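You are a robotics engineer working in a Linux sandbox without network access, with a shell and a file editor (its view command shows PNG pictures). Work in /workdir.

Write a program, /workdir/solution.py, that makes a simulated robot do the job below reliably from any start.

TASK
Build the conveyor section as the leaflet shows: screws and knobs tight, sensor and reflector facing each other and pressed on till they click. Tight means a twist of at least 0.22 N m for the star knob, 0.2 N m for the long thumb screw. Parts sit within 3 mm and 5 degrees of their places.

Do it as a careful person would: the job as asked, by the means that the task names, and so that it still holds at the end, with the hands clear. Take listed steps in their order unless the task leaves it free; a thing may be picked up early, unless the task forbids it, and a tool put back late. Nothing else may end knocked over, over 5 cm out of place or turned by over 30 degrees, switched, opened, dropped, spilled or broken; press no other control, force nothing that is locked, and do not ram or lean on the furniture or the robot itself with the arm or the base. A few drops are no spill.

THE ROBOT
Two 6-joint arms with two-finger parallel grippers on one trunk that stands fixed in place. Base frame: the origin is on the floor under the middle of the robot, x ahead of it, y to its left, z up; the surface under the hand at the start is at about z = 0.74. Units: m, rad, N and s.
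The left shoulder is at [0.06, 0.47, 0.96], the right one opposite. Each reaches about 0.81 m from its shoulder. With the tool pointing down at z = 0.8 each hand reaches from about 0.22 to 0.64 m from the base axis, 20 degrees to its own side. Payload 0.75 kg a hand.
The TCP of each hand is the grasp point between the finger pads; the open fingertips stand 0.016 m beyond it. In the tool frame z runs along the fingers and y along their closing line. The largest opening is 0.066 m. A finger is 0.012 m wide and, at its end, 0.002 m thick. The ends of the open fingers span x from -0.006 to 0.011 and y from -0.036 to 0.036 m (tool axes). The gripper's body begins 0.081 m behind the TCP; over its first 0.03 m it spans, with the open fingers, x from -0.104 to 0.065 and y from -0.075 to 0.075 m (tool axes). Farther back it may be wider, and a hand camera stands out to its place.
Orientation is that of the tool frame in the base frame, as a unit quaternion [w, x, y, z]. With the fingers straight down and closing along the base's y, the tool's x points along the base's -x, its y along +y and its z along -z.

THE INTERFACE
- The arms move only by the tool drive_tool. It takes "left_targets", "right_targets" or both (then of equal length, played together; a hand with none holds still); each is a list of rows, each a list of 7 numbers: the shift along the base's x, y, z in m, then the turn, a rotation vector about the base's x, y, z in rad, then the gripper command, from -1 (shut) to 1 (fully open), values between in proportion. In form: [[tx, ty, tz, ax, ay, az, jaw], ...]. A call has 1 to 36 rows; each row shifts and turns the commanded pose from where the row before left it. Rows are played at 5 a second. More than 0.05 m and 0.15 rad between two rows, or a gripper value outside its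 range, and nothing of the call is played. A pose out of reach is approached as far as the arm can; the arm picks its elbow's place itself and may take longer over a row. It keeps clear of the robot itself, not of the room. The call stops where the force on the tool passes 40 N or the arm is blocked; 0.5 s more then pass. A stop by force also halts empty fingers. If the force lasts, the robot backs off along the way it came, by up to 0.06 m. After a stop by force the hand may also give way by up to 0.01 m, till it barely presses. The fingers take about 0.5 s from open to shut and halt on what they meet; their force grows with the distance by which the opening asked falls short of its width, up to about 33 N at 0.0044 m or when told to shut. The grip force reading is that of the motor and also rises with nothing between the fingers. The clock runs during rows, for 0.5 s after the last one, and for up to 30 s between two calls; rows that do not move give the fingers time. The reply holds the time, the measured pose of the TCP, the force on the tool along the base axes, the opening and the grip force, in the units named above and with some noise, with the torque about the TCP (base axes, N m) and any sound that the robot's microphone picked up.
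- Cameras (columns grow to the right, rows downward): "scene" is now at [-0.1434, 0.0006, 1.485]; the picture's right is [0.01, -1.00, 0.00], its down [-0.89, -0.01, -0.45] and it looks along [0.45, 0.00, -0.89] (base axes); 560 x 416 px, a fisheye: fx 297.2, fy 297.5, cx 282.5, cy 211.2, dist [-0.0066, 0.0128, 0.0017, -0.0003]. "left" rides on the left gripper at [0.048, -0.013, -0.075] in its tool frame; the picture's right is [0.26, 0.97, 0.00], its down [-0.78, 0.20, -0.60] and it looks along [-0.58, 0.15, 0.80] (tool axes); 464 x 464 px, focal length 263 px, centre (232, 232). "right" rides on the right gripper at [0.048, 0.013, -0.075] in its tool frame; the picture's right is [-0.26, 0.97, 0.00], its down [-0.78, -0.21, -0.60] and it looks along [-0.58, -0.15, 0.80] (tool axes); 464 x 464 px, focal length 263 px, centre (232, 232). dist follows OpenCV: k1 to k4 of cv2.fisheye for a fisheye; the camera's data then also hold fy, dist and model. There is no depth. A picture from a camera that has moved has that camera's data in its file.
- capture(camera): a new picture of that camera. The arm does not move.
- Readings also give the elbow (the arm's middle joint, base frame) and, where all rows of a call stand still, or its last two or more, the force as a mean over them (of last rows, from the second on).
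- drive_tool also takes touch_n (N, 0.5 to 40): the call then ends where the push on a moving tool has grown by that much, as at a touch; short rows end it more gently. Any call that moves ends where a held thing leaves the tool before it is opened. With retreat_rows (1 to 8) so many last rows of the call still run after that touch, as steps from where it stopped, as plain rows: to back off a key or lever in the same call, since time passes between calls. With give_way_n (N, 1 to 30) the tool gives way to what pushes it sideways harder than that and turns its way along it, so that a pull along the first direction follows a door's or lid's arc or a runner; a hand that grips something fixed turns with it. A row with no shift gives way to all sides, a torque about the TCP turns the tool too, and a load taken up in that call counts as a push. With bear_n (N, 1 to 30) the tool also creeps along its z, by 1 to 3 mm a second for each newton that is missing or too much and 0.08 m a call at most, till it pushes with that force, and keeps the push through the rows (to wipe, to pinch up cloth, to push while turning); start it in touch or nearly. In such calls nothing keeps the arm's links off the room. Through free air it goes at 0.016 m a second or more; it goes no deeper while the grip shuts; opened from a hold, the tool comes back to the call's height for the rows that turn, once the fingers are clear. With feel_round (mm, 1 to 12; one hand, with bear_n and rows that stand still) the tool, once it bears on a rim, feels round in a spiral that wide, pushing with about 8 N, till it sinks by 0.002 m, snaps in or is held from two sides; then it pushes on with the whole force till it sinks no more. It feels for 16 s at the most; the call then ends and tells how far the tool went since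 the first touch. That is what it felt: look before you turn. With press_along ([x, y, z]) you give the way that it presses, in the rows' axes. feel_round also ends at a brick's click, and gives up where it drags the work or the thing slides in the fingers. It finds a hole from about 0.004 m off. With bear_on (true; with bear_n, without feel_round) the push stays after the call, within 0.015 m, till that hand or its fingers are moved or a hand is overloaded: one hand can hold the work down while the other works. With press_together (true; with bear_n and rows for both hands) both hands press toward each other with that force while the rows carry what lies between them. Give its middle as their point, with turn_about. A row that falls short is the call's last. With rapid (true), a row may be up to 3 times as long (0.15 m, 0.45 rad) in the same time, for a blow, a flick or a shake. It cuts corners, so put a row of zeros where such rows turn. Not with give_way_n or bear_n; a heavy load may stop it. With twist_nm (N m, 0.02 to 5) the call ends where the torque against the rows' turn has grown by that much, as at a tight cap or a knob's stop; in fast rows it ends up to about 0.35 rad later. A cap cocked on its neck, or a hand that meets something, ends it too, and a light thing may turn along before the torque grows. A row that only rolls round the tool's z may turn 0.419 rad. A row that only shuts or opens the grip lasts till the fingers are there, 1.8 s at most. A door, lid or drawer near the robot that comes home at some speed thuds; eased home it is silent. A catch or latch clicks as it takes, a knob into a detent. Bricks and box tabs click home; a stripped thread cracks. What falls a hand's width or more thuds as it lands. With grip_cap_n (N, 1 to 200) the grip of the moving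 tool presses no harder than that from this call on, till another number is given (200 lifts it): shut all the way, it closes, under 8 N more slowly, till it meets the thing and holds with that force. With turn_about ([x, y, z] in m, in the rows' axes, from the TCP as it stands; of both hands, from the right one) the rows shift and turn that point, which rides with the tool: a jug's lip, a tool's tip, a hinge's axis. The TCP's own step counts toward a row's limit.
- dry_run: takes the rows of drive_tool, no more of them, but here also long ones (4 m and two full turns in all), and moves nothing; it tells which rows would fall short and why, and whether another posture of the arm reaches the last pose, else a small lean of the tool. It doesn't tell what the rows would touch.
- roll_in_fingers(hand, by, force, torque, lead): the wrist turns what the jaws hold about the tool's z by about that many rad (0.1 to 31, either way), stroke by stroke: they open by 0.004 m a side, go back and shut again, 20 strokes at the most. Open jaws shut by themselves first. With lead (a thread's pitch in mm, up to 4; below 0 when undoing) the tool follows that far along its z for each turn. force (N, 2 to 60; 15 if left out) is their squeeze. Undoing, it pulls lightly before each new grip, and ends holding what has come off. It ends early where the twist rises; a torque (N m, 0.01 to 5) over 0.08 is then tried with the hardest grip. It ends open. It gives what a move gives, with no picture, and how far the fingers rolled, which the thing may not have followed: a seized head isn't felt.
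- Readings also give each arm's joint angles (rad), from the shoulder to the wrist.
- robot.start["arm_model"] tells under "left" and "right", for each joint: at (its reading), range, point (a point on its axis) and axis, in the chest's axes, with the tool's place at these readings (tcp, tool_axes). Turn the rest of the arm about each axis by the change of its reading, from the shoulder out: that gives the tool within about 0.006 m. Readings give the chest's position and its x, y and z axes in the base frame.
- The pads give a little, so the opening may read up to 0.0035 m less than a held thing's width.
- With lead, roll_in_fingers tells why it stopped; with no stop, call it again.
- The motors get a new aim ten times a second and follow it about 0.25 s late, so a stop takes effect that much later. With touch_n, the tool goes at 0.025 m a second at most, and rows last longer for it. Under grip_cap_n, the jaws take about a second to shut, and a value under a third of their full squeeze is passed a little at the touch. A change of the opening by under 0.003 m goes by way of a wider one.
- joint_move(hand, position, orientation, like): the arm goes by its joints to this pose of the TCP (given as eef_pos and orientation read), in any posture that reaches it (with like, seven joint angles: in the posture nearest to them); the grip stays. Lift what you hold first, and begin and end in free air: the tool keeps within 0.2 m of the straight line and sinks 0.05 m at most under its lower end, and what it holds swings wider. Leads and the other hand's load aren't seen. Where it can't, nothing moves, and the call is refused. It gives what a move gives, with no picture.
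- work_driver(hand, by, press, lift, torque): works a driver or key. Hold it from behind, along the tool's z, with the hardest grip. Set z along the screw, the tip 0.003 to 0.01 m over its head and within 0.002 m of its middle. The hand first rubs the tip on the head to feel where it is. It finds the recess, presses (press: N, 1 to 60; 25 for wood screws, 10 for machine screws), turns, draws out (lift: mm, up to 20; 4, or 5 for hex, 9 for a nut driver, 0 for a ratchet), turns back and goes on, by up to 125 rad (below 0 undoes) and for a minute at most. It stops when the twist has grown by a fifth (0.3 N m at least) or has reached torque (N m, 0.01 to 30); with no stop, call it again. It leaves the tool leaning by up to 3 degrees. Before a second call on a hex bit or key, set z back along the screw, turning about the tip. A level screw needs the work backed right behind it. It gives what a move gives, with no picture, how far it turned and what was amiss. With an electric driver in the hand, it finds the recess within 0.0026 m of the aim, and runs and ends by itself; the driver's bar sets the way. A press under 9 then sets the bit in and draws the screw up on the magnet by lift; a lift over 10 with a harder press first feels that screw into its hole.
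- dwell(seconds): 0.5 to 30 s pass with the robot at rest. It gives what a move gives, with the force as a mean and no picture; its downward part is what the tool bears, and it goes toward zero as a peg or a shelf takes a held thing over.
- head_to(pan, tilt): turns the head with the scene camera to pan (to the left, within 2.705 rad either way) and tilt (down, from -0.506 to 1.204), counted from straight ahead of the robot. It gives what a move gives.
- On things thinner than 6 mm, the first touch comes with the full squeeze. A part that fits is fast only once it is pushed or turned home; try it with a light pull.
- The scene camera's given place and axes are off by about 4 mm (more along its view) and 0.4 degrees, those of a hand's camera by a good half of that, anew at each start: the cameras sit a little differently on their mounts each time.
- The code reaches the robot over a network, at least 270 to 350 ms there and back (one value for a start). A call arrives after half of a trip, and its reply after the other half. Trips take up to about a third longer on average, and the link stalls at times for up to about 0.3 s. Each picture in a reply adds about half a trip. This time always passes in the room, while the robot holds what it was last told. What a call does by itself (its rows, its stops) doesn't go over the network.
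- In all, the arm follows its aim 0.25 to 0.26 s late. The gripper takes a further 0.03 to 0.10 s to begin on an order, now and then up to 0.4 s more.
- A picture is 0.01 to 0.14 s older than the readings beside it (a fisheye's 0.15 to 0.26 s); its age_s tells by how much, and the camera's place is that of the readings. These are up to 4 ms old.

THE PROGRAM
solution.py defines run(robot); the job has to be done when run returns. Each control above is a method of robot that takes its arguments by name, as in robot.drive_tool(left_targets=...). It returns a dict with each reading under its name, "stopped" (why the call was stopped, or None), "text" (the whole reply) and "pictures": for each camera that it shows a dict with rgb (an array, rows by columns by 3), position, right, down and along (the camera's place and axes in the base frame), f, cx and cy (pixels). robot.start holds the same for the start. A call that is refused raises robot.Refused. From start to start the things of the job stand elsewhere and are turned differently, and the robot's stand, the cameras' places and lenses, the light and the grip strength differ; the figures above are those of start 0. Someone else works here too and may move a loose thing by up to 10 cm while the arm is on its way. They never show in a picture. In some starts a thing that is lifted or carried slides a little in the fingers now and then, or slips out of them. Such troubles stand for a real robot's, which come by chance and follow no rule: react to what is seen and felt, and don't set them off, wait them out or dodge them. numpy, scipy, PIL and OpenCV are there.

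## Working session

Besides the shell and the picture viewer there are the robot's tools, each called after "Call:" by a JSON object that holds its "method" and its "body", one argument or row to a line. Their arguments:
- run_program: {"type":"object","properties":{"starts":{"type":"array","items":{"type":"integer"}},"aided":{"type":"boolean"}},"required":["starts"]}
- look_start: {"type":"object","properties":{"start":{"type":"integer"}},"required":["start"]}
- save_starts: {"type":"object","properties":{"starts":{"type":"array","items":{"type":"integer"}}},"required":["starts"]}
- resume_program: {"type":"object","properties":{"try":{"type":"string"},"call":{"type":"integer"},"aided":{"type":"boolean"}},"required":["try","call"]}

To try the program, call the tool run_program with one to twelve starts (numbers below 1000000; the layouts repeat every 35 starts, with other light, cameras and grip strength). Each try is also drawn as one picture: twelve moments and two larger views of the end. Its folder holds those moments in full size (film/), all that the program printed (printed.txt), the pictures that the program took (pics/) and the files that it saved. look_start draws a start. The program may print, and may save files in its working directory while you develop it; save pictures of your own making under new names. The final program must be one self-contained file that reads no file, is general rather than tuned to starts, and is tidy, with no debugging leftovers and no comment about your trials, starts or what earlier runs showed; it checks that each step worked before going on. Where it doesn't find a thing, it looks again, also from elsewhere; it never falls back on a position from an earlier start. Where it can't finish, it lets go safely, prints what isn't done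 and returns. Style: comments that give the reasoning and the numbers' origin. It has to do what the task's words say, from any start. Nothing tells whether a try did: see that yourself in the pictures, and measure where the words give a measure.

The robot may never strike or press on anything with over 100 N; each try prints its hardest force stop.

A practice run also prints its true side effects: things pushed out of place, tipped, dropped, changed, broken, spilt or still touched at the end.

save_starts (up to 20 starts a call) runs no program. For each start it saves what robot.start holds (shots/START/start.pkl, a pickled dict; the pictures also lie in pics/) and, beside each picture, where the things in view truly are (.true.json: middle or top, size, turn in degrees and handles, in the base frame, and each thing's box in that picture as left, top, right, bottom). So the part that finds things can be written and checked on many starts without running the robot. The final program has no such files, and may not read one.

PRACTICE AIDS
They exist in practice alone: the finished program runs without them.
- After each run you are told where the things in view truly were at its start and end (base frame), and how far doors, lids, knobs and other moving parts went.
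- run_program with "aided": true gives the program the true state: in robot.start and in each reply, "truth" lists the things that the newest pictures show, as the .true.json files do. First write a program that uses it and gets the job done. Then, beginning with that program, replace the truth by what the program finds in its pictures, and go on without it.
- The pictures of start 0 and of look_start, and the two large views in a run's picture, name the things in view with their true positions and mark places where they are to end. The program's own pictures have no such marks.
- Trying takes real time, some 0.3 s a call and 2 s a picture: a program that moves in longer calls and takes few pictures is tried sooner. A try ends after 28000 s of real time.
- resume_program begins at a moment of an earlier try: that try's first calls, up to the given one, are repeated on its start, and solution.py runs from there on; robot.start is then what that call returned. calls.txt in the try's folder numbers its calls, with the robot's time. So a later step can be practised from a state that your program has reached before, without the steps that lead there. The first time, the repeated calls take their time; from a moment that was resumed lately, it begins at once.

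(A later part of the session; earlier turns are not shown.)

```bash
cd /workdir; cat src/p5_robot.py
```

```text
# ---------------------------------------------------------------- the arms

OPEN = 0.066
PLANAR = [0, 1, 5]  # the parts of a nudge that keep a thing flat on the table
UNEXPLAINED = np.linalg.inv(spread(0.4, (0.25, 0.25, 0.1)))  # what is left of a frame sighting after calibration


class Trouble(Exception):
    """A step has failed; its caller tries again or reports it."""


def finger_lines(width):
    """The straight edges of both fingers in the tool frame, fitted to hand-camera pictures at six openings."""
    s = Shape(3)
    for m in (-1, 1):
        y = width / MM / 2 + 0.12
        s.path((8.3, m * y, 15.9), (-1.9, m * y, 15.9), (-25.3, m * (y + 6.4), -50))
        s.path((8.3, m * (y + 1), 15.9), (15.25, m * (y + 17.5), -20))
    return s


def finger_solids(width):
    """Corner points (tool frame) of each finger's wedge and of the block that carries it."""
    wedge = [(8.3, 0, 15.9), (-1.9, 0, 15.9), (8.3, 1, 15.9), (-30, 7.7, -63), (21, 31, -50), (21, 5, -50), (-30, 40, -63)]
    block = [(x, y, z) for y in (6, 48) for x, z in ((20, -41), (28, -47), (33, -54), (33, -60), (20, -66), (-12, -70))]
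    return [(np.array(corners) * MM + (0, width / 2, 0)) * (1, m, 1) for m in (-1, 1) for corners in (wedge, block)]


class Arm:
    """One arm. Its joints read a few degrees off, sag and stick; this class takes and gives true poses."""

    def __init__(self, rig, side):
        self.rig, self.side = rig, side
        self.offset = np.zeros(6)  # true joint angles less their readings
        m = SIGN[side]
        self.told_shoulder = np.array([0.06, 0.47 * m, 0.96])
        self.shoulder = self.told_shoulder.copy()  # where it must be for the true joint angles to fit
        self.told_mount = at(47.7, -12.67 * m, -75.25, rot(EZ * (90 - 14.866 * m) * DEG) @ rot(EX * -36.664 * DEG))
        self.mount = self.told_mount  # the camera's true pose in the tool frame
        self.mount_score = 0.4
        self.aim = self.told_joints()  # the joint angles that the commanded pose stands for
        self.jaw = 1.0
        self.thing = None  # the part that it holds
        self.held = self.gripped = None  # that part's pose in the tool frame: as last seen, and as first gripped
        self.origin = None  # where it was taken from
        self.grip_width = 0.0
        self.keenness = 0.6  # the score that a true fit reaches with this camera in this light
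        self.trim = np.zeros((6, 2))  # per joint: corrections to the modelled sag and friction
        self.trim_spread = np.tile(np.diag([4e-3, 2e-3]) ** 2, (6, 1, 1))

    # -- what is read

    def reading(self, name):
        return np.array(self.rig.last[f"{self.side}_{name}"], float)

    def told_joints(self):
        """Joint readings, sharpened with the TCP reading, which has one more decimal."""
        m = -SIGN[self.side]
        q = self.reading("joint angles")[[0, 1, 3, 4, 5, 6]] * (m, 1, 1, m, 1, m)
        T, J = forward(self.told_shoulder, q)
        w, x, y, z = self.reading("orientation")
        told = pose(Rotation.from_quat([x, y, z, w]).as_matrix(), self.reading("eef_pos"))
        scale = np.repeat([1 / 5e-5, 1 / 6e-4], 3)
        A = np.vstack([J * scale[:, None], np.eye(6) / 4e-4])
        return q + np.linalg.lstsq(A, np.r_[gap(told, T) * scale, np.zeros(6)], rcond=None)[0]

    def joints(self):
        return self.told_joints() + self.offset

    def tool(self):
        return forward(self.shoulder, self.joints())[0]

    def stretch(self, T):
        """Distance from shoulder to wrist; the straight arm has 0.606 m."""
        return norm(T[:3, 3] - HAND * T[:3, 2] - self.shoulder)

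    def azimuth(self, point):
        return math.atan2(point[1] - self.shoulder[1], point[0] - self.shoulder[0])

    def width(self):
        return float(self.reading("gripper_width"))

    def look(self):
        view = View(self.rig.call("capture", camera=self.side)["pictures"][self.side])
        view.told_joints = inverse(self.told_shoulder, view.T @ inv(self.told_mount))
        view.side, view.width = self.side, self.width()
        self.place_view(view)
        for solid in finger_solids(view.width):
            corners = view.pixels(carry(view.tool, solid)).clip(-2000, 2500)
            cv2.fillConvexPoly(view.blind, cv2.convexHull(corners.astype(np.int32)), 1)
        view.blind = cv2.dilate(view.blind, np.ones((7, 7), np.uint8))
        return view

    def place_view(self, view):
        view.tool = forward(self.shoulder, view.told_joints + self.offset)[0]
        view.T = view.tool @ self.mount

    def find_mount(self, view):
        """Finds how the camera sits on the hand from where the fingers appear in its picture."""
        lines, blind = finger_lines(view.width), view.blind
        view.blind, view.T = np.zeros_like(blind), self.told_mount
        grid = np.arange(-3, 3.1, 0.75) * MM
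        slides = np.array([(x, y, z) for x in grid for y in grid for z in grid[::2] * 1.3])
        best = slides[np.argmax(view.agreement(lines.points + slides[:, None], lines.tangents))]
        eye = self.told_mount[:3, 3]
        lines.points = lines.points - eye  # so that the fit turns about the camera
        found = fit(view, lines, pose(p=eye + best), spread(1.7, 0.2), pose(p=eye), (5, 3, 2, 1.5, 1.0, 1.0))
        if found.score > self.mount_score:
            self.mount, self.mount_score = inv(found.T @ pose(p=-eye)) @ self.told_mount, found.score
        view.blind = blind
        self.place_view(view)

    # -- moving

    def lag(self, q, way):
        """How far the aim must lie beyond q for the joints to get there going this way (-1 to 1 each).
        Sag and friction are from slow to-and-fro moves at three reaches."""
        T = forward(self.shoulder, q)[0]
        out = norm((T[:3, 3] - 0.12 * T[:3, 2] - self.shoulder)[:2])
        sag = np.array([0, -0.041 * out, -0.0085, 0, 0, 0])
        friction = np.array([0.002 + 0.007 * out, 0.029 * out, 0.0085, 0.0015, 0.001, 0.0035])
        return sag + self.trim[:, 0] + way * (friction + self.trim[:, 1])

    def learn_lag(self, before, way):
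        """A Kalman step on the trims from where the joints came to rest in free air."""
        q = self.told_joints()
        way = np.where(np.abs(q - before) > 0.002, np.where(np.abs(way) == 1, way, np.sign(q - before)), way)
        surprise = self.aim - q - self.lag(q + self.offset, way)
        self.trim_spread += np.diag([0.7e-3, 0.2e-3]) ** 2
        for j in np.flatnonzero(np.abs(way) == 1):
            h = np.array([1, way[j]])
            gain = self.trim_spread[j] @ h / (h @ self.trim_spread[j] @ h + 0.003 ** 2)
            self.trim[j] += gain * np.clip(surprise[j], -0.02, 0.02)
            self.trim_spread[j] -= np.outer(gain, h @ self.trim_spread[j])

    def reset_aim(self):
        """Takes the load off the arm and makes the commanded pose known again, by a joint move to where it is."""
        q = self.joints()
        aim = q - self.offset + self.lag(q, 0)
        T = forward(self.told_shoulder, aim)[0]
        x, y, z, w = Rotation.from_matrix(T[:3, :3]).as_quat()
        m = -SIGN[self.side]
        try:
            self.rig.call("joint_move", hand=self.side, position=T[:3, 3].tolist(), orientation=[w, x, y, z],
                          like=np.insert(aim * (m, 1, 1, m, 1, m), 2, 0).tolist())
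            self.aim = aim
        except Trouble:  # close to the robot's own body only rows are allowed
            self.follow([q], free=False)

    def rows(self, path):
        """Rows that lead through these true joint angles, with sag and friction allowed for."""
        rows, last, way = [], self.joints(), np.zeros(6)
        for q in path:
            # A joint that need not move is aimed at the middle of its friction, where it stays put.
            moving = np.abs(q - last) > 0.0012
            way = np.where(moving, np.sign(q - last), way)
            last = np.where(moving, q, last)
            aim = q - self.offset + self.lag(q, way)
            step = gap(forward(self.told_shoulder, aim)[0], forward(self.told_shoulder, self.aim)[0])
            count = math.ceil(max(norm(step[:3]) / 0.049, norm(step[3:]) / 0.147, 1))
            rows += [[*(step / count).tolist(), self.jaw]] * count
            self.aim = aim
        return rows, way

    def play(self, rows, **options):
        """Plays rows and tells why they were stopped, if they were."""
        for k in range(0, len(rows), 36):
            reply = self.rig.call("drive_tool", **{self.side + "_targets": rows[k:k + 36]}, **options)
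            stopped = reply["stopped"] or ("out of reach" if "out of reach" in reply["text"] else None)
            if stopped:
                self.aim = self.told_joints()
                if self.thing and "left the tool" in stopped:
                    raise Trouble(f"the {self.thing.name} slipped out of the fingers")
                return stopped
        return None

    def follow(self, path, free=True, **options):
        before = self.told_joints()
        rows, way = self.rows(path)
        stopped = self.play(rows, **options)
        if free and not stopped:
            self.learn_lag(before, way)
        return stopped

    def line(self, start, goal, speed):
        """Joint angles along a straight line of the tool, easing in and out."""
        d = gap(goal, start)
        count = math.ceil(max(norm(d[:3]) / (speed * 0.2), norm(d[3:]) / 0.1, 1))
        return [inverse(self.shoulder, nudged(start, d * s)) for s in ease(count)]

    def move(self, goal, speed=0.12, **options):
        return self.follow(self.line(self.tool(), goal, speed), **options)

    def settle(self, goal, within=0.8 * MM, tries=4):
        """Corrects a short way until the TCP reads close to the goal."""
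        for _ in range(tries):
            error = gap(goal, self.tool())
            if norm(error[:3]) < within and norm(error[3:]) < 0.5 * DEG:
                break
            self.move(goal)

    def route(self, goal, step):
        """Tool poses from here to the goal along a straight line of the joints (so within their ranges), at an
        evenly changing height. Every second one is the end of a row."""
        start = self.tool()
        a, b = (inverse(self.shoulder, T) for T in (start, goal))
        shares = np.r_[0, ease(math.ceil(max(norm(gap(goal, start)[:3]) / step, np.abs(b - a).max() / 0.125, 1)))]
        shares = np.interp(np.arange(0, len(shares) - 0.9, 0.5), np.arange(len(shares)), shares)
        poses = [forward(self.shoulder, a + (b - a) * s)[0] for s in shares]
        return [at_height(T, start[2, 3] * (1 - s) + goal[2, 3] * s) for T, s in zip(poses, shares)]

    def set_jaws(self, width):
        """The opening that the fingers take during the next rows."""
        self.jaw = float(np.clip(2 * width / OPEN - 1, -1, 1))

    def grip(self, width):
        self.set_jaws(width)
        self.play([[0] * 6 + [self.jaw]])
        return self.width()

    def holds(self):
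        """A grip that has gone slack is given a moment, to see whether the fingers close on the part again."""
        if self.thing and self.reading("finger_force") < 8:
            self.rig.call("dwell", seconds=1.0)
        return self.thing is not None and self.width() > self.grip_width - 0.005

    def roll(self, to, step=0.42, **options):
        """Turns the last joint alone to this angle."""
        turn = to - self.offset[5] - self.aim[5]
        count = max(1, math.ceil(abs(turn) / step))
        axis = forward(self.told_shoulder, self.aim)[0][:3, 2]
        self.aim = self.aim + np.eye(6)[5] * turn
        return self.play([[0, 0, 0, *(axis * turn / count).tolist(), self.jaw]] * count, rapid=step > 0.147, **options)

    def twist(self):
        """The torque against a forward roll, less the wrist's own friction (it reads 0.07 N m when turning freely)."""
        return float(-self.reading("ft_torque") @ self.tool()[:3, 2]) - 0.07

    def bear_round(self, wanted):
        """Rolls on in small steps until the wanted twist is borne, and gives the highest twist. Sliding fingers
        bite best where a knob's lobes spread them, which comes round every 0.63 rad, but they also walk off sideways."""
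        self.reset_aim()
        start, gripped, highest = self.joints()[5], self.tool(), 0.0
        for turn in np.arange(0.03, 0.7, 0.035):
            self.roll(start + turn, 0.12)
            highest = max(highest, self.twist())
            say("     bear %.3f %.2f" % (self.joints()[5] - start, self.twist()), mmdeg(gap(self.tool(), gripped))[:2])
            if highest >= wanted or norm(gap(self.tool(), gripped)[:2]) > 3 * MM:
                break
        return highest

    def tug(self):
        """A light pull upward; tells whether the held part comes along. One that is fast gives by 2 mm at most."""
        self.reset_aim()
        low = self.tool()
        self.follow([inverse(self.shoulder, raised(low, z * MM)) for z in (4, 8, 8)], free=False)
        rise = gap(self.tool(), low)[2]
        say("   tug %.1f" % (rise / MM), self.reading("wrist_force"))
        self.reset_aim()
        return rise > 3.5 * MM


def ease(count):
    """Shares of a move at the end of each row: full rows in the middle, shorter ones at both ends."""
    steps = np.ones(count) if count < 3 else np.r_[0.5, np.ones(count - 1), 0.4, 0.1]
    return np.cumsum(steps) / steps.sum()


class Rig:
    """Both arms, and a least-squares estimate of their errors from all sightings of the frame.
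    Each arm has nine unknowns (six joint offsets and its shoulder's place); the frame has three
    for each spell in which it stood still."""

    def __init__(self, robot):
        self.robot, self.last = robot, robot.start
        self.arms = {side: Arm(self, side) for side in SIGN}
        self.spells, self.sightings = [], []
        self.doubt = None
        self.heard = ""  # all sounds since this was last cleared

    def call(self, name, **arguments):
        try:
            reply = getattr(self.robot, name)(**arguments)
        except self.robot.Refused as refusal:
            raise Trouble(f"a move was refused ({refusal})") from None
        self.last = {**self.last, **reply}
        self.heard += f" {reply.get('heard') or ''}"
        return reply

    @property
    def frame(self):
        return self.spells[-1]["pose"]

    def frame_moved(self, shift, turn, to=None):
        """Begins a new spell: the frame is now within these deviations of the given pose, or of its last."""
        self.spells.append(dict(pose=self.frame if to is None else to, expected=to,
                                weight=np.diag(np.array([shift, shift, turn]) ** -2)))
        self.solve()

    def effects(self, arm, told_joints, spell):
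        """The camera's pose, and how the unknowns nudge the frame as seen by it against its estimate."""
        tool, J = forward(arm.shoulder, told_joints + arm.offset)
        lever = np.eye(6)
        lever[:3, 3:] = np.cross(np.eye(3), self.spells[spell]["pose"][:3, 3] - tool[:3, 3]).T
        H, k = np.zeros((6, 18 + 3 * len(self.spells))), 9 * (arm.side == "right")
        H[:, k:k + 9] = np.c_[lever @ J, np.eye(6, 3)]
        H[PLANAR, 18 + 3 * spell + np.arange(3)] = -1
        return tool @ arm.mount, H

    def frame_prior(self, view):
        H = self.effects(self.arms[view.side], view.told_joints, len(self.spells) - 1)[1]
        return np.linalg.inv(H @ self.doubt @ H.T + UNEXPLAINED)

    def absorb(self, view, found):
        weight = found.sureness @ np.linalg.inv(np.eye(6) + UNEXPLAINED @ found.sureness)
        self.sightings.append((self.arms[view.side], view.told_joints, len(self.spells) - 1,
                               inv(view.T) @ found.T, weight))
        self.solve()
        self.arms[view.side].place_view(view)

    def solve(self):
        unknowns = np.eye(18 + 3 * len(self.spells))
        for _ in range(4):
            terms = []  # (residual, its derivative by the unknowns, weight)
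            for k, arm in zip((0, 9), self.arms.values()):
                # Seen in practice: the wrist joints read off by degrees, the others by under one,
                # and in front of the shoulder the TCP still lies within a few millimetres of its reading.
                terms.append((arm.offset, unknowns[k:k + 6], np.diag((np.array([1, 0.6, 0.7, 3, 3, 3]) * DEG) ** -2)))
                ahead = pose(DOWN, (0.45, arm.told_shoulder[1], 0.8))
                T, J = forward(arm.shoulder, inverse(arm.told_shoulder, ahead) + arm.offset)
                terms.append((gap(T, ahead)[:3], np.c_[J[:3], np.eye(3)] @ unknowns[k:k + 9], np.eye(3) / 0.005 ** 2))
            for k, spell in enumerate(self.spells):
                H, expected = unknowns[18 + 3 * k:21 + 3 * k], spell["expected"]
                if expected is None:
                    H, expected = H - unknowns[15 + 3 * k:18 + 3 * k], self.spells[k - 1]["pose"]
                terms.append((gap(spell["pose"], expected)[PLANAR], H, spell["weight"]))
            for arm, told_joints, k, seen, weight in self.sightings:
                camera, H = self.effects(arm, told_joints, k)
                terms.append((gap(camera @ seen, self.spells[k]["pose"]), H, weight))
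            self.doubt = np.linalg.inv(sum(H.T @ W @ H for _, H, W in terms))
            step = -self.doubt @ sum(H.T @ W @ r for r, H, W in terms)
            for k, arm in zip((0, 9), self.arms.values()):
                arm.offset, arm.shoulder = arm.offset + step[k:k + 6], arm.shoulder + step[k + 6:k + 9]
            for spell, (x, y, turn) in zip(self.spells, step[18:].reshape(-1, 3)):
                spell["pose"] = nudged(spell["pose"], np.array([x, y, 0, 0, 0, turn]))
            if np.abs(step).max() < 2e-4:
                break
```

```bash
cd /workdir; cat src/p6_bench.py
```

```text
# ---------------------------------------------------------------- moving about and looking

SPARE = 0.012  # how much wider than a part the fingers come down
DECK = np.array([0.212, 0.833])  # front and top of the deck under the arms, with the berth that dry_run shows it is given


@lru_cache(maxsize=None)
def hand_points(width_mm):
    """Points on the fingers, and a coarser grid on the gripper's body and camera, in the tool frame."""
    fingers = []
    for m in (-1, 1):
        for z in np.arange(16, -64, -5.0):
            back = 16 - z
            for x, y in ((8.3 + 0.25 * back, 0), (8.3 + 0.2 * back, 1 + 0.46 * back),
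                         (-2 - 0.36 * back, 0.1 * back), (-2 - 0.3 * back, 1 + 0.46 * back)):
                fingers.append((x, m * (width_mm / 2 + y), z))
        fingers += [(x, m * (width_mm / 2 + y), z) for y in (8, 20, 33, 46) for x, z in ((22, -43), (33, -56))]
    xs, ys = np.linspace(-104, 65, 13), np.linspace(-75, 75, 11)
    body = [(x, y, z) for x in xs for y in ys for z in (-81, -110, -140)
            if z == -81 or x in xs[[0, -1]] or y in ys[[0, -1]]]
    body += [(x, y, -68) for x in (38, 52) for y in (-30, -15, 0, 15, 30)]
    body += [(x, y, z) for x in (-35, 35) for y in (-35, 35) for z in (-175, -215)]  # the wrist
    return np.array(fingers) * MM, np.array(body) * MM


def clearance(points, solids, least=0.02):
    """The least distance of the points from the table, the deck and the solids (shape, pose), up to a limit."""
    least = min(least, points[:, 2].min() - TABLE, np.linalg.norm((points[:, ::2] - DECK).clip(0), axis=1).min())
    for shape, T in solids:
        local = carry(inv(T), points)
        near = ((local > shape.bounds[0] - least) & (local < shape.bounds[1] + least)).all(1)
        if near.any():
            least = min(least, shape.distance(local[near]).min())
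    return least


def hand_clearance(T, width, solids):
    """How far the hand at T stays from the solids; its body has to keep 6 mm more than its fingers."""
    fingers, body = hand_points(round(width / MM))
    return min(clearance(carry(T, fingers), solids), clearance(carry(T, body), solids, 0.026) - 0.006)


def viewpoint(arm, point, distance, yaw=0.0, lean=0.0, tip=0.0):
    """A tool pose that shows the point above the fingers in the picture. The tool leans away
    from the shoulder at least by lean, and further if it cannot reach otherwise."""
    for lean in np.arange(lean, 60 * DEG, 3 * DEG):
        R = rot(EZ * arm.azimuth(point)) @ rot(EY * -lean) @ rot(EX * tip) @ rot(EZ * yaw) @ DOWN
        sight = unit([-0.27, 0.1 * SIGN[arm.side], 1])
        T = pose(R, point - R @ (sight * distance + arm.mount[:3, 3]))
        if arm.stretch(T) < 0.585:
            break
    return T


class Bench:
    """What is known of the things on the table, and the looking that keeps it true."""

    def __init__(self, rig):
        self.rig, self.arms, self.things = rig, list(rig.arms.values()), []
        self.busy = None  # the arm that is out over the table
        self.head_fix = np.eye(4)  # takes what the head's camera sees to where the hands find it
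        self.top = None  # the cells of the bench's top
        self.lost_at = {}  # for a kind of part, where one last went missing

    def solids(self, without=None):
        for thing in self.things:
            if thing.seat is not None:
                thing.T = self.rig.frame @ thing.seat
        frame = [(FRAME, self.rig.frame)] if self.rig.spells else []
        return frame + [(t.shape, t.T) for t in self.things if t is not without]

    def nearest_arm(self, point):
        return min(self.arms, key=lambda arm: norm(arm.shoulder - point) - 0.03 * (arm is self.busy))

    def go(self, arm, goal):
        """Takes the hand to a pose, rising only where something is in the way. A part is carried low and slowly."""
        solids, start = self.solids(arm.thing), arm.tool()
        points = np.vstack(hand_points(round(max(arm.width(), (arm.jaw + 1) / 2 * OPEN) / MM)))
        steps = arm.route(goal, 0.024 if arm.thing else 0.04)
        floors = np.array([T[2, 3] for T in steps])
        if arm.thing:
            points = np.vstack([points, carry(arm.held, arm.thing.shape.skin)])
            floors[1:-1] = floors.min()

        def clear(T):
            # The arm trails its rows, so the middle of a way needs more room than its ends. 21 mm clear the empty rack.
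            room = min(0.021, 0.002 + 0.3 * min(norm(T[:3, 3] - end[:3, 3]) for end in (start, goal)))
            return clearance(carry(T, points), solids, 0.022) > room

        needs = np.array([floors[0]] + [next((z for z in np.arange(floor, 1.15, 0.008) if clear(at_height(T, z))), np.inf)
                                        for T, floor in zip(steps[1:], floors[1:])])
        if np.isinf(needs).any():
            raise Trouble(f"the {arm.side} arm found no clear way")
        # Rows cut corners, so the hand is up a row before each obstacle and stays up for a row after it.
        apart = np.abs(np.subtract.outer(*[np.arange(len(steps))] * 2))
        heights = (needs - 0.02 * (apart - 2 * (needs > floors)).clip(0)).max(1)
        over = [at_height(T, z) for T, z in zip(steps, heights)]
        up, down = (arm.line(A, B, 0.12) if abs(A[2, 3] - B[2, 3]) > 0.003 else [] for A, B in ((start, over[0]), (over[-1], goal)))
        stopped = arm.follow(up + [inverse(arm.shoulder, T) for T in over[2::2]] + down)
        if stopped:
            raise Trouble(f"the {arm.side} arm was stopped on its way ({stopped})")

    def park(self, arm):
        self.go(arm, pose(rot(EZ * 0.5 * SIGN[arm.side]) @ DOWN, (0.3, 0.6 * SIGN[arm.side], 1.0)))

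    def use(self, arm):
        """Only one arm is out over the table at a time."""
        if self.busy not in (None, arm):
            self.park(self.busy)
        self.busy = arm

    def look(self, arm, without=None):
        view = arm.look()
        view.screens = self.solids(without)
        return view

    def look_at(self, kind, T, distance, arm=None, yaw=0.0):
        """A hand picture of a place. Long parts get to lie across the picture, where the fingers hide none of them."""
        centre = carry(T, kind.shape.middle)
        arm = arm or self.nearest_arm(centre)
        if kind in (RAIL, ROLLER, STOP):
            yaw += np.clip(wrap(2 * (heading(T) - arm.azimuth(centre)) + math.pi * (kind is not STOP)) / 2, -1.1, 1.1)
        self.use(arm)
        if not arm.thing:
            arm.set_jaws(OPEN)
        self.go(arm, viewpoint(arm, centre, distance, yaw))
        return self.look(arm)

    def overview(self, pan=0.0, tilt=0.85):
        """The whole bench from the head, with the arms out of the way."""
        self.use(None)
        self.rig.call("head_to", pan=pan, tilt=tilt)
        self.rig.call("dwell", seconds=0.5)
        view = View(self.rig.call("capture", camera="scene")["pictures"]["scene"])
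        view.T = self.head_fix @ view.T
        return Overview(view)

    # -- the frame

    def find_frame(self):
        """Finds the leaflet, which is in the way of the hands, and the frame."""
        for pan, tilt in ((0, 0.85), (0.25, 1.0), (-0.25, 0.7)):
            sight = self.overview(pan, tilt)
            leaflet = sight.find_large(LEAFLET, 0.77, range(-40, 41, 2))
            if leaflet.score > 0.5:  # true fits score over 0.6
                self.things = [t for t in self.things if t.kind is not LEAFLET] + [Thing(LEAFLET, leaflet.T)]
                sight.view.blind |= sight.silhouette(LEAFLET.shape, leaflet.T)
            frame = sight.find_large(BASE, 0.48, range(0, 360, 3))
            self.rig.note("scene frame", sight.view, frame, Thing(BASE, frame.T))
            if frame.score > 0.38:  # true fits score over 0.45, false ones about 0.3
                self.rig.frame_moved(0.01, 0.02, flat(*frame.T[:2, 3], heading(frame.T)))
                return
        raise Trouble("the frame was not found")

    def sight_frame(self, view, least=None):
        """Finds the frame in a hand picture and feeds it to the filter. Gives its pose as seen, or None."""
        rig = self.rig
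        prior = rig.frame_prior(view)
        deviation = np.sqrt(np.diag(np.linalg.inv(prior)))
        if deviation[3:5].max() > 0.7 * DEG:
            starts = search_aim(view, FRAME, rig.frame)
        elif deviation[:2].max() > 2.5 * MM:
            starts = search(view, FRAME, rig.frame, 2.5 * deviation[:2].max(), np.linspace(-2.5, 2.5, 9) * deviation[5])
        else:
            starts = [rig.frame]
        fits = [fit(view, FRAME, T, prior, rig.frame, (8, 6, 4, 3, 2, 1.5, 1.5)) for T in starts]
        found = max(fits, key=lambda f: f.score, default=Fit(None))
        rig.note("frame", view, found, None)
        view.frame_score = found.score
        if found.count < 40 and deviation[:2].max() < 2.5 * MM:  # it is all but hidden, and was seen a moment ago
            return rig.frame
        if found.count < 40 or found.score < (least or 0.65 * rig.arms[view.side].keenness):
            return None
        seen = inv(view.T) @ found.T
        rig.absorb(view, found)
        return view.T @ seen

    def calibrate(self, arm):
        """Looks at the frame from several sides, which shows how far each joint reads off."""
        self.use(arm)
        scores = []
        for yaw, lean, tip, distance in ((0, 15, 0, 0.32), (-55, 25, 15, 0.27), (55, 5, -15, 0.27), (0, 0, 0, 0.22),
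                                         (30, 25, 0, 0.3), (-30, 10, 0, 0.3), (0, 30, 0, 0.35)):
            self.go(arm, viewpoint(arm, carry(self.rig.frame, (0, 0, 0.04)), distance, yaw * DEG, lean * DEG, tip * DEG))
            view = self.look(arm)
            arm.find_mount(view)
            if self.sight_frame(view, 0.44) is not None:  # true fits score 0.48 to 0.85
                scores.append(view.frame_score)
            if len(scores) == 4:
                arm.keenness = np.mean(scores)
                return
        raise Trouble(f"the {arm.side} hand camera could not make out the frame")

    def check_frame(self):
        """Looks at the frame from above. If it is not where it was, it is sought close by, and then from the head."""
        for attempt in range(3):
            view = self.look_at(BASE, self.rig.frame, 0.26 + 0.03 * attempt, self.busy)
            if self.sight_frame(view) is not None:
                return
            self.rig.frame_moved(0.015, 0.06)
            if self.sight_frame(view) is not None:
                return
            if attempt == 1:
                self.find_frame()
        raise Trouble("the frame could not be made out")

    # -- the loose parts

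    def missing(self, kind):
        return STOCK[kind][0] - sum(t.kind is kind for t in self.things)

    def take_stock(self, view, strictness=1.2):
        """Notes the missing parts that a hand picture shows whole: the large ones first, and the best fits first."""
        sight = Overview(view, self.top)
        sight.account_for(view.screens)
        self.rig.note("stock", view, Fit(None), None)
        near = grown(self.top, 5) & (np.linalg.norm(level(GRID, 0) - view.T[:3, 3], axis=2) < 0.48)
        for large in (True, False):
            finds = [(kind, found) for kind in STOCK if self.missing(kind) and (kind.shape.size > 0.1) == large
                     for found in sight.find(kind, self.missing(kind) + 2, near)]
            while finds:
                merits = [sight.merit(kind, found) / STOCK[kind][1] * (self.missing(kind) > 0) for kind, found in finds]
                kind, found = finds.pop(np.argmax(merits))
                say("   merit %.2f" % max(merits), kind.name, carry(found.T, kind.shape.middle)[:2], "score %.2f" % found.score)
                if max(merits) < strictness:
                    break
                self.things.append(Thing(kind, found.T))
                sight.account_for([(kind.shape, found.T)])
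                view.screens = view.screens + [(kind.shape, found.T)]

    def seek(self, kinds):
        """Looks closely wherever the head sees something that might be a missing part. What is still missing
        is sought again from other sides, all over the bench, and less and less strictly."""
        for yaw, strictness in ((0.0, 1.5), (0.8, 1.2), (-0.8, 0.85)):
            if not any(self.missing(kind) for kind in kinds):
                break
            sight = self.overview()
            self.top = sight.bench
            reach = np.min([np.linalg.norm(GRID - arm.shoulder[:2], axis=2) for arm in self.arms], 0) < 0.8
            for kind in kinds:
                sight.account_for(self.solids())
                for guess in sight.guesses(kind, 2 * STOCK[kind][0] + 3, grown(self.top, 5) & reach):
                    sight.account_for(self.solids())
                    if self.missing(kind) and sight.tint(kind, guess) > 0.15:
                        say("guess", kind.name, guess[:2, 3], "%.2f" % sight.tint(kind, guess))
                        self.take_stock(self.look_at(kind, guess, 0.22 + 0.45 * kind.shape.size, yaw=yaw), strictness)
            for y, x in product((-0.5, -0.3, -0.1, 0.1, 0.3, 0.5), (0.33, 0.48, 0.63)) if yaw > 0 else ():
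                if any(self.missing(kind) for kind in kinds if kind is not BLOCK):
                    say("sweep", x, y, [k.name for k in kinds if self.missing(k)])
                    self.take_stock(self.look_at(KNOB, flat(x, y), 0.33), strictness)

    def locate(self, view, thing, span, turns):
        """Fits a lying part near where it is thought to be; tells whether it is there."""
        if thing.kind is ROLLER and thing.seat is not None:  # its slot tells more than its shiny sides
            seen = self.sight_frame(view)
            thing.T = (self.rig.frame if seen is None else seen) @ thing.seat
            fits = [fit(view, thing.shape, thing.T, spread(0.7, 0.3), reaches=(3, 2, 1.5, 1.5))]
        else:
            fits = [fit(view, thing.shape, T, thing.kind.freedom(span), reaches=(4, 3, 2, 1.5, 1.5))
                    for rest in thing.kind.rests(thing.T) for T in search(view, thing.shape, rest, span, turns, 6)]
        found = max(fits, key=lambda f: f.score, default=Fit(None))
        self.rig.note(thing.name, view, found, thing)
        if found.score < 0.5 * self.rig.arms[view.side].keenness:
            return False
        thing.T = found.T
        if thing.seat is not None:
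            thing.seat = inv(self.rig.frame) @ found.T
        return True

    def inspect(self, thing, arm=None):
        """Looks at a part from above, to learn just how it lies. If it is gone, looks round the place for it."""
        view = self.look_at(thing.kind, thing.T, 0.17 + 0.3 * thing.shape.size, arm)
        turns = np.arange(0, 360 / thing.kind.turns, 8) if thing.kind.turns != 2 else np.arange(-6, 7, 2)
        if not self.locate(view, thing, 0.012, turns * DEG):
            self.lose(thing)

    def hunt(self, kind, spot, yaw=0.0):
        """Looks at a spot from three sides for a part that may lie there any way up, or on top of something."""
        arm, sights = self.nearest_arm(spot), []
        self.use(arm)
        arm.set_jaws(OPEN)
        for turn, tip, distance in ((0, 0, 0.3), (-50, 22, 0.28), (50, -22, 0.28)):
            self.go(arm, viewpoint(arm, level(spot[:2], 0.02), distance, yaw + turn * DEG, tip=tip * DEG))
            view = self.look(arm)
            self.take_stock(view)
            if not self.missing(kind):
                return
            sights.append(Overview(view, self.top))
            sights[-1].account_for(view.screens)
        found = find_anyhow(sights, kind, spot)
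        self.rig.note("hunt " + kind.name, view, found, Thing(kind, found.T)) if found.count else None
        if found.score > 0.53 * arm.keenness:  # false fits reach 0.48
            self.things.append(Thing(kind, righted(kind, found.T)))
            self.things[-1].doubtful = True

    def seek_near(self, thing, spot):
        """Forgets where a part was and looks for it round a spot. A hunt that led astray once is not repeated."""
        self.things.remove(thing)
        self.lost_at[thing.kind] = spot
        self.take_stock(self.look_at(KNOB, flat(*spot[:2]), 0.36))
        if self.missing(thing.kind) and not thing.doubtful:
            self.hunt(thing.kind, spot)

    def lose(self, thing):
        self.seek_near(thing, thing.centre)
        raise Trouble(f"the {thing.name} is no longer where it was")

    def blocked(self):
        """The cells that are off the bench or taken by things that are not known, such as the rollers' rack."""
        sight = self.overview()
        sight.account_for(self.solids(), 3)
        return sight.blocked()

    def free_places(self, thing, kept_clear):
        """Poses in which a part would lie on free bench, each with a cost that is higher if it is cramped."""
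        kind, places = thing.kind, []
        free = ~(self.blocked() | cells_under(self.solids(thing)) | kept_clear)
        for yaw in np.arange(0, 180, {RAIL: 10, KNOB: 180, STOP: 30}.get(kind, 45)) * DEG:
            fits, roomy = (overlap(free, grown(footprint(kind, yaw), cells))[::3, ::3] > 0.999 for cells in (5, 7))
            for half in (0, math.pi)[:1 + (kind.turns == 1)]:
                T = kind.lying(0, 0, yaw + half)
                places += [(0.1 * (not wide), shifted(T, (*point, 0))) for point, wide in zip(GRID[::3, ::3][fits], roomy[fits])]
        return places
```

```bash
cd /workdir; cat src/p7_hands.py
```

```text
# ---------------------------------------------------------------- picking and placing

# approach: the tool's pose in the frame of the part as it lies; opening: of the fingers as they come down.
Way = namedtuple("Way", "cost approach opening")
Plan = namedtuple("Plan", "cost arm grasp approach opening")
Origin = namedtuple("Origin", "tool part on_frame")


def strain(arm, T):
    """How awkward a tool pose is for the arm, or None if it cannot take it."""
    reach = arm.stretch(T)
    if not 0.22 < reach < 0.598:
        return None
    q = inverse(arm.shoulder, T)
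    if (np.minimum(q - JOINT_LOW, JOINT_HIGH - q) < (0.15, 0.04, 0.15, 0.15, 0.15, 0.15)).any() or abs(q[3]) > 1.9 or q[4] < 0.25:
        return None
    return ((angle_between(T[:3, 2], -EZ) / 0.6) ** 2 + (max(reach - 0.57, 0) / 0.025) ** 2 + (q[5] / 4) ** 2
            + (max(q[1] - 1.07, 0) / 0.08) ** 2)


def easiest(arm, options, solids, limit=np.inf):
    """Of options (tool pose, opening, cost) the easiest that the hand can come down to, as (cost, index), or None."""
    ranked = []
    for k, (T, _, extra) in enumerate(options):
        low = strain(arm, T) if extra + (angle_between(T[:3, 2], -EZ) / 0.6) ** 2 < limit else None
        high = None if low is None else strain(arm, raised(T, 0.035))
        if high is not None:
            ranked.append((max(low, high) + extra, k))
    best = None
    for cost, k in sorted(ranked):
        if cost < limit:
            T, opening, _ = options[k]
            room = hand_clearance(T, opening, solids)
            if room > 1.5 * MM:
                room = min([room] + [hand_clearance(raised(T, up), opening, solids) for up in (0.012, 0.025, 0.04)])
            cost += max(0.0, 1 - room / 0.005)
            if room > 1.5 * MM and cost < limit:
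                limit, best = cost, (cost, k)
    return best


def approaches(kind, T, grasp):
    """The ways to come at a lying part for a grasp, as options for easiest(). Far out, or beside something,
    the hand may have to come askew; the closing fingers then swivel the part on the table."""
    if kind is ROLLER:
        T = righted(kind, T)
    axis, rolls = {ROLLER: (EX, range(-36, 37, 6)), SCREW: (EZ, range(-36, 37, 6)), RAIL: (EX, range(-24, 25, 12)),
                   STOP: (EY, range(-24, 25, 12)), KNOB: (EZ, range(0, 360, 24))}.get(kind, (EZ, [0]))
    if kind is SCREW and abs(T[2, 2]) > 0.7:  # it stands
        rolls = range(0, 360, 12)
    pads, options = carry(T @ grasp.tool, PAD), []
    for roll, skew in product(rolls, grasp.skews):
        tool = T @ pose(rot(axis * roll * DEG)) @ grasp.tool
        if kind in (RAIL, STOP):
            tool = shifted(tool, pads - carry(tool, PAD))
        tool = swivelled(tool, carry(tool, PAD), EZ * skew * DEG)
        for spare in (SPARE, 0.007):
            opening = min(grasp.width + spare + abs(skew) * 0.55 * MM, OPEN)
            tips = carry(tool, [(x, m * (opening / 2 + MM), 0.016) for x in (-0.002, 0.008) for m in (-1, 1)])
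            # A shallower grip keeps the tips off the table.
            lift = np.clip(TABLE + 0.003 - tips[:, 2].min(), 0, 0.008 if kind is ROLLER else 0.003)
            cost = (abs(skew) + abs(roll) * (kind in (RAIL, STOP))) / 10 + 0.7 * (spare < SPARE) + 200 * lift
            options.append((raised(tool, lift), opening, cost))
    return options


def placings(kind, goal, tool, width):
    """The ways to put a part down at a goal, with the tool at this pose in the part's frame, as options for easiest()."""
    options = []
    for G in kind.alike(goal):
        fingers, cost = (G @ tool)[:3, 2], 0.0
        if goal[2, 3] > TABLE + 0.03 and kind in (SENSOR, REFLECTOR):  # a leaning hand cocks them on their pins
            cost = (angle_between(fingers, -EZ) / (12 * DEG)) ** 2
        if goal[2, 3] > TABLE + 0.03 and kind is SCREW:  # from the rollers' side the stop's wall hides the tip
            cost = 4 * max(unit(fingers[:2]) @ goal[:2, 0] - 0.3, 0)
        options.append((G @ tool, width + SPARE, cost))
    return options


class Station:
    """A pose at which a part is to be taken up or put down, and the easiest ways for the hands to be there."""

    def __init__(self, kind, T, solids, taking):
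        self.kind, self.T, self.taking, self.known = kind, T, taking, {}
        self.solids = solids + [(kind.shape, T)] * taking

    def way(self, arm, grasp, limit):
        tried, way = self.known.get((arm, id(grasp)), (0, None))
        if way is None and limit > tried and norm(self.T[:2, 3] - arm.shoulder[:2]) < 0.82:
            options = approaches(self.kind, self.T, grasp) if self.taking else placings(self.kind, self.T, grasp.tool, grasp.width)
            if choice := easiest(arm, options, self.solids, limit):
                way = Way(choice[0], inv(self.T) @ options[choice[1]][0], options[choice[1]][1])
            self.known[arm, id(grasp)] = limit, way
        return way if way and way.cost < limit else None


class Hands(Bench):
    """The picking up, carrying and setting down of parts."""

    def station(self, thing, T=None, taking=False):
        """Where a part now lies, to take it from, or else the given pose."""
        solids = self.solids(thing)
        return Station(thing.kind, thing.T if T is None else T, solids, taking or T is None)

    def plan(self, start, goal, upright=False, limit=20.0):
        """The easiest way to take a part from one station to another in one grip, or None."""
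        best = None
        ends = sorted((start, goal), key=lambda s: -len(s.known))  # what is known already is asked first
        for arm, grasp in product(self.arms, start.kind.grasps):
            if (upright and grasp.lean) or max(norm(s.T[:2, 3] - arm.shoulder[:2]) for s in ends) > 0.82:
                continue
            one = ends[0].way(arm, grasp, limit - grasp.cost)
            other = one and ends[1].way(arm, grasp, limit - grasp.cost - one.cost)
            if other:
                limit = one.cost + other.cost + grasp.cost
                best = Plan(limit, arm, grasp, *(one if ends[0] is start else other)[1:])
        return best

    def pick(self, thing, plan):
        arm, grasp = plan.arm, plan.grasp
        self.use(arm)
        arm.set_jaws(plan.opening)
        top = carry(thing.T, thing.shape.skin)[:, 2].max()
        rise = top + 0.008 - carry(thing.T @ plan.approach, hand_points(round(plan.opening / MM))[0])[:, 2].min()
        self.go(arm, raised(thing.T @ plan.approach, rise))
        if not self.locate(self.look(arm, thing), thing, 0.003, [0]):
            self.lose(thing)
        goal = thing.T @ plan.approach
        arm.settle(raised(goal, rise))
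        if arm.move(goal, speed=0.05):
            raise Trouble(f"the fingers met something on the way down to the {thing.name}")
        arm.settle(goal, 1.5 * MM, 1)
        held = inv(arm.tool()) @ goal @ inv(grasp.tool)
        # The closing pads square the part and centre it between them, but do not shift it along them.
        point = carry(grasp.tool, PAD) * ((0, 0, 1) if thing.kind in (KNOB, SCREW) else 1)
        held = shifted(held, carry(inv(arm.tool()) @ thing.T, point) * (1, 0, 1) - carry(held, point))
        reading = arm.grip(0)
        say("  grip %.1f of %.1f" % (reading / MM, grasp.width / MM), mmdeg(gap(arm.tool(), goal)))
        if abs(reading + 0.0015 - grasp.width) > 0.005:
            raise Trouble(f"the grip on the {thing.name} closed to {reading / MM:.0f} mm")
        arm.thing, arm.held, arm.gripped, arm.grip_width = thing, held, held, reading
        arm.origin = Origin(arm.tool(), thing.T, thing.seat is not None)
        thing.seat, thing.doubtful = None, False
        arm.move(raised(arm.tool(), 0.02), speed=0.05)
        self.see_held(arm)

    def see_held(self, arm):
        """Measures how a part sits in the fingers. It stays centred between the pads, but can slide and swing."""
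        thing = arm.thing
        view = self.look(arm, thing)
        if not arm.holds():
            raise Trouble(f"the {thing.name} slipped out of the fingers")
        axes, pads, expected = view.tool[:3, :3], carry(view.tool, PAD), view.tool @ arm.gripped
        lever = np.eye(6)
        lever[:3, 3:] = -np.cross(np.eye(3), expected[:3, 3] - pads).T
        tight, loose = (lever.T @ spread(shift, turn, axes) @ lever for shift, turn in
                        (((1, 0.5, 0.4), (0.3, 0.5, 1)), ((4, 0.5, 4), (0.3, 8, 1))))
        found = max((fit(view, thing.shape, T, tight, reaches=(10, 7, 5, 3, 2, 1.5, 1.5))
                     for T in spins(expected, EZ, thing.kind.lobes)), key=lambda f: f.score)
        if thing.kind is KNOB and found.count:  # it is gripped at any turn of its lobes
            arm.gripped = arm.gripped @ pose(rot(EZ * heading(inv(expected) @ found.T)))
        steps = np.arange(-10, 10.1, 1.25) * MM
        slides = np.array([axes @ (x, 0, z) for x in steps for z in steps])
        swings = [swivelled(found.T, pads, axes[:, 1] * swing * DEG) for swing in np.arange(-18, 18.1, 1.5)]

        def worth(f):  # a swing that shows a face edge-on makes several edges match one, so it has to earn its size
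            return f.score - 0.01 * abs(gap(f.T, expected)[3:] @ axes[:, 1]) / DEG

        slid = max((fit(view, thing.shape, T, loose, reaches=(4, 3, 2, 1.5, 1.5))
                    for T in best_slides([view], thing.shape, swings, slides, 4) + [found.T]), key=worth)
        thing.T = expected
        say("   slid? %.2f %.2f" % (found.score, slid.score), slid.count, slid.count and mmdeg(gap(inv(view.tool) @ slid.T, arm.gripped)))
        if worth(slid) > found.score + 0.11 and slid.count > 0.7 * found.count:
            found, arm.gripped = slid, inv(view.tool) @ slid.T
        self.rig.note("held " + thing.name, view, found, thing)
        if found.score > 0.4 * arm.keenness:
            thing.T = found.T
        arm.held = inv(view.tool) @ thing.T
        view.screens = view.screens + [(thing.shape, thing.T)]
        return view

    def best_goal(self, arm, goal):
        """Of the poses that come to the same as the goal, the one that is easiest for the held part."""
        options = placings(arm.thing.kind, goal, inv(arm.held), arm.grip_width)
        choice = easiest(arm, options, self.solids(arm.thing)) or easiest(arm, options, [])
        if not choice:
            raise Trouble(f"the {arm.thing.name} cannot be brought there as it now sits in the fingers")
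        return options[choice[1]][0] @ arm.held

    def let_go(self, arm, back=0.04 * EZ):
        """Takes the load off the arm first, or it would spring as the fingers open."""
        arm.reset_aim()
        arm.grip(arm.grip_width + SPARE)
        arm.thing = None
        arm.move(shifted(arm.tool(), back), speed=0.06, free=False)
        arm.reset_aim()

    def set_down(self, arm, tool, goal, on_frame):
        """Lowers the held part, with the tool at about this pose, till it rests as it would at its goal."""
        thing = arm.thing
        self.go(arm, raised(tool, 0.015))
        self.see_held(arm)
        bottom, lowest = (carry(T, thing.shape.skin)[:, 2].min() for T in (goal, tool @ arm.held))
        tool = shifted(tool, np.r_[(carry(goal, thing.shape.middle) - carry(tool @ arm.held, thing.shape.middle))[:2], bottom - lowest])
        arm.settle(raised(tool, 0.006), 1.2 * MM, 2)
        arm.move(raised(tool, -0.004), speed=0.03, free=False)
        say("  set down", mmdeg(gap(arm.tool() @ arm.held, goal)))
        thing.T = righted(thing.kind, shifted(goal, gap(arm.tool(), tool)[:3] * (1, 1, 0)))
        thing.seat = inv(self.rig.frame) @ thing.T if on_frame else None
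        self.let_go(arm)

    def shift(self, thing, places, onward=None, limit=20.0):
        """Moves a part to one of the first of these places (cost, pose): the one that it is easiest to take it to and,
        if onward is given, to take it on from with a plan that costs less than the limit. Tells whether there was one."""
        start, tried, best = self.station(thing), [], (np.inf, None, None)
        for _, T in sorted(places, key=lambda p: p[0]):
            if len(tried) == 100 or 0.2 * len(tried) + 1 > best[0]:
                break
            if all(norm(gap(T, other) * (1, 1, 1, 0.08, 0.08, 0.08)) > 0.03 for other in tried):
                tried.append(T)
                left = min(best[0] - 0.2 * len(tried), 20)
                plan = self.plan(start, self.station(thing, T), limit=left)
                then = plan and (onward(self.station(thing, T, taking=True), min(limit, left - plan.cost)) if onward else plan._replace(cost=0))
                if then:
                    best = (plan.cost + then.cost + 0.2 * len(tried), plan, T)
        _, plan, T = best
        if plan:
            say("shift", thing.name, T[:3, 3], "%.0f" % (heading(T) / DEG), plan.arm.side, "%.2f" % plan.cost, len(tried))
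            self.pick(thing, plan)
            goal = self.best_goal(plan.arm, T)
            self.set_down(plan.arm, goal @ inv(plan.arm.held), goal, on_frame=T[2, 3] > TABLE + 0.03)
        return plan is not None

    def fetch(self, thing, seat, upright=False):
        """Gets a part into a hand that can bring it to its seat, if need be by way of places in between."""
        arm = None
        for hop in range(3):
            self.inspect(thing, arm)
            goal = self.station(thing, self.rig.frame @ seat)
            plan = self.plan(self.station(thing), goal, upright)
            if plan and (plan.cost < 6 or hop):
                break
            places = [(0, self.rig.frame @ rail.seat @ at(x, 0, 22)) for rail in self.things for x in (-128, -55, 55, 128)
                      if thing.kind is KNOB and rail.kind is RAIL and rail.seat is not None]
            places += self.free_places(thing, swept([self.rig.frame], 0.02))
            giver, taker = (self.nearest_arm(point) for point in (thing.centre, goal.T[:3, 3]))
            shared = [(cost + max(norm(T[:2, 3] - giver.shoulder[:2]), norm(T[:2, 3] - taker.shoulder[:2]) + 0.08 * upright, 0.42)
                       + 0.1 * norm(T[:2, 3] - goal.T[:2, 3]) + 9 * (upright and norm(T[:2, 3] - taker.shoulder[:2]) > 0.59), T)
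                      for cost, T in places]
            easy = [(cost + abs(norm(T[:2, 3] - giver.shoulder[:2]) - 0.42), T) for cost, T in places]
            if self.shift(thing, shared, lambda start, limit: self.plan(start, goal, upright, limit), plan.cost - 1.5 if plan else 12):
                arm = taker
            elif plan or not self.shift(thing, easy):
                break
        if plan is None:
            raise Trouble(f"neither hand can bring the {thing.name} to its place")
        say("plan", thing.name, plan.arm.side, "%.2f" % plan.cost, plan.grasp.lean, "%.0f" % (plan.opening / MM))
        self.pick(thing, plan)
        return plan.arm

    def recover(self):
        """After a trouble: puts back what is still held, and gets the hand open and clear."""
        arm = self.busy
        if arm is None:
            return
        thing = arm.thing
        arm.reset_aim()
        if arm.holds() and arm.tug():
            arm.move(raised(arm.tool(), 0.032), speed=0.06, free=False)
            arm.reset_aim()
            return self.set_down(arm, *arm.origin)
        fell, arm.thing = carry(arm.tool(), PAD), None
        arm.grip_width = max(arm.width(), arm.grip_width)
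        self.let_go(arm)
        if thing:
            self.seek_near(thing, fell)


def righted(kind, T):
    """The same pose of a round part, turned about its axis to the way it is taken to lie."""
    if kind in (ROLLER, SCREW):
        return max(spins(T, EX if kind is ROLLER else EZ, range(0, 360, 2)), key=lambda S: S[2, :3] @ kind.rest[2, :3])
    return T


def swept(poses, margin):
    """The cells that the frame covers at any of these poses."""
    cells = np.zeros(GRID.shape[:2], bool)
    for T in poses:
        cells |= (np.abs((GRID - T[:2, 3]) @ T[:2, :2]) < FRAME.bounds[1][:2] + margin).all(2)
    return cells
```

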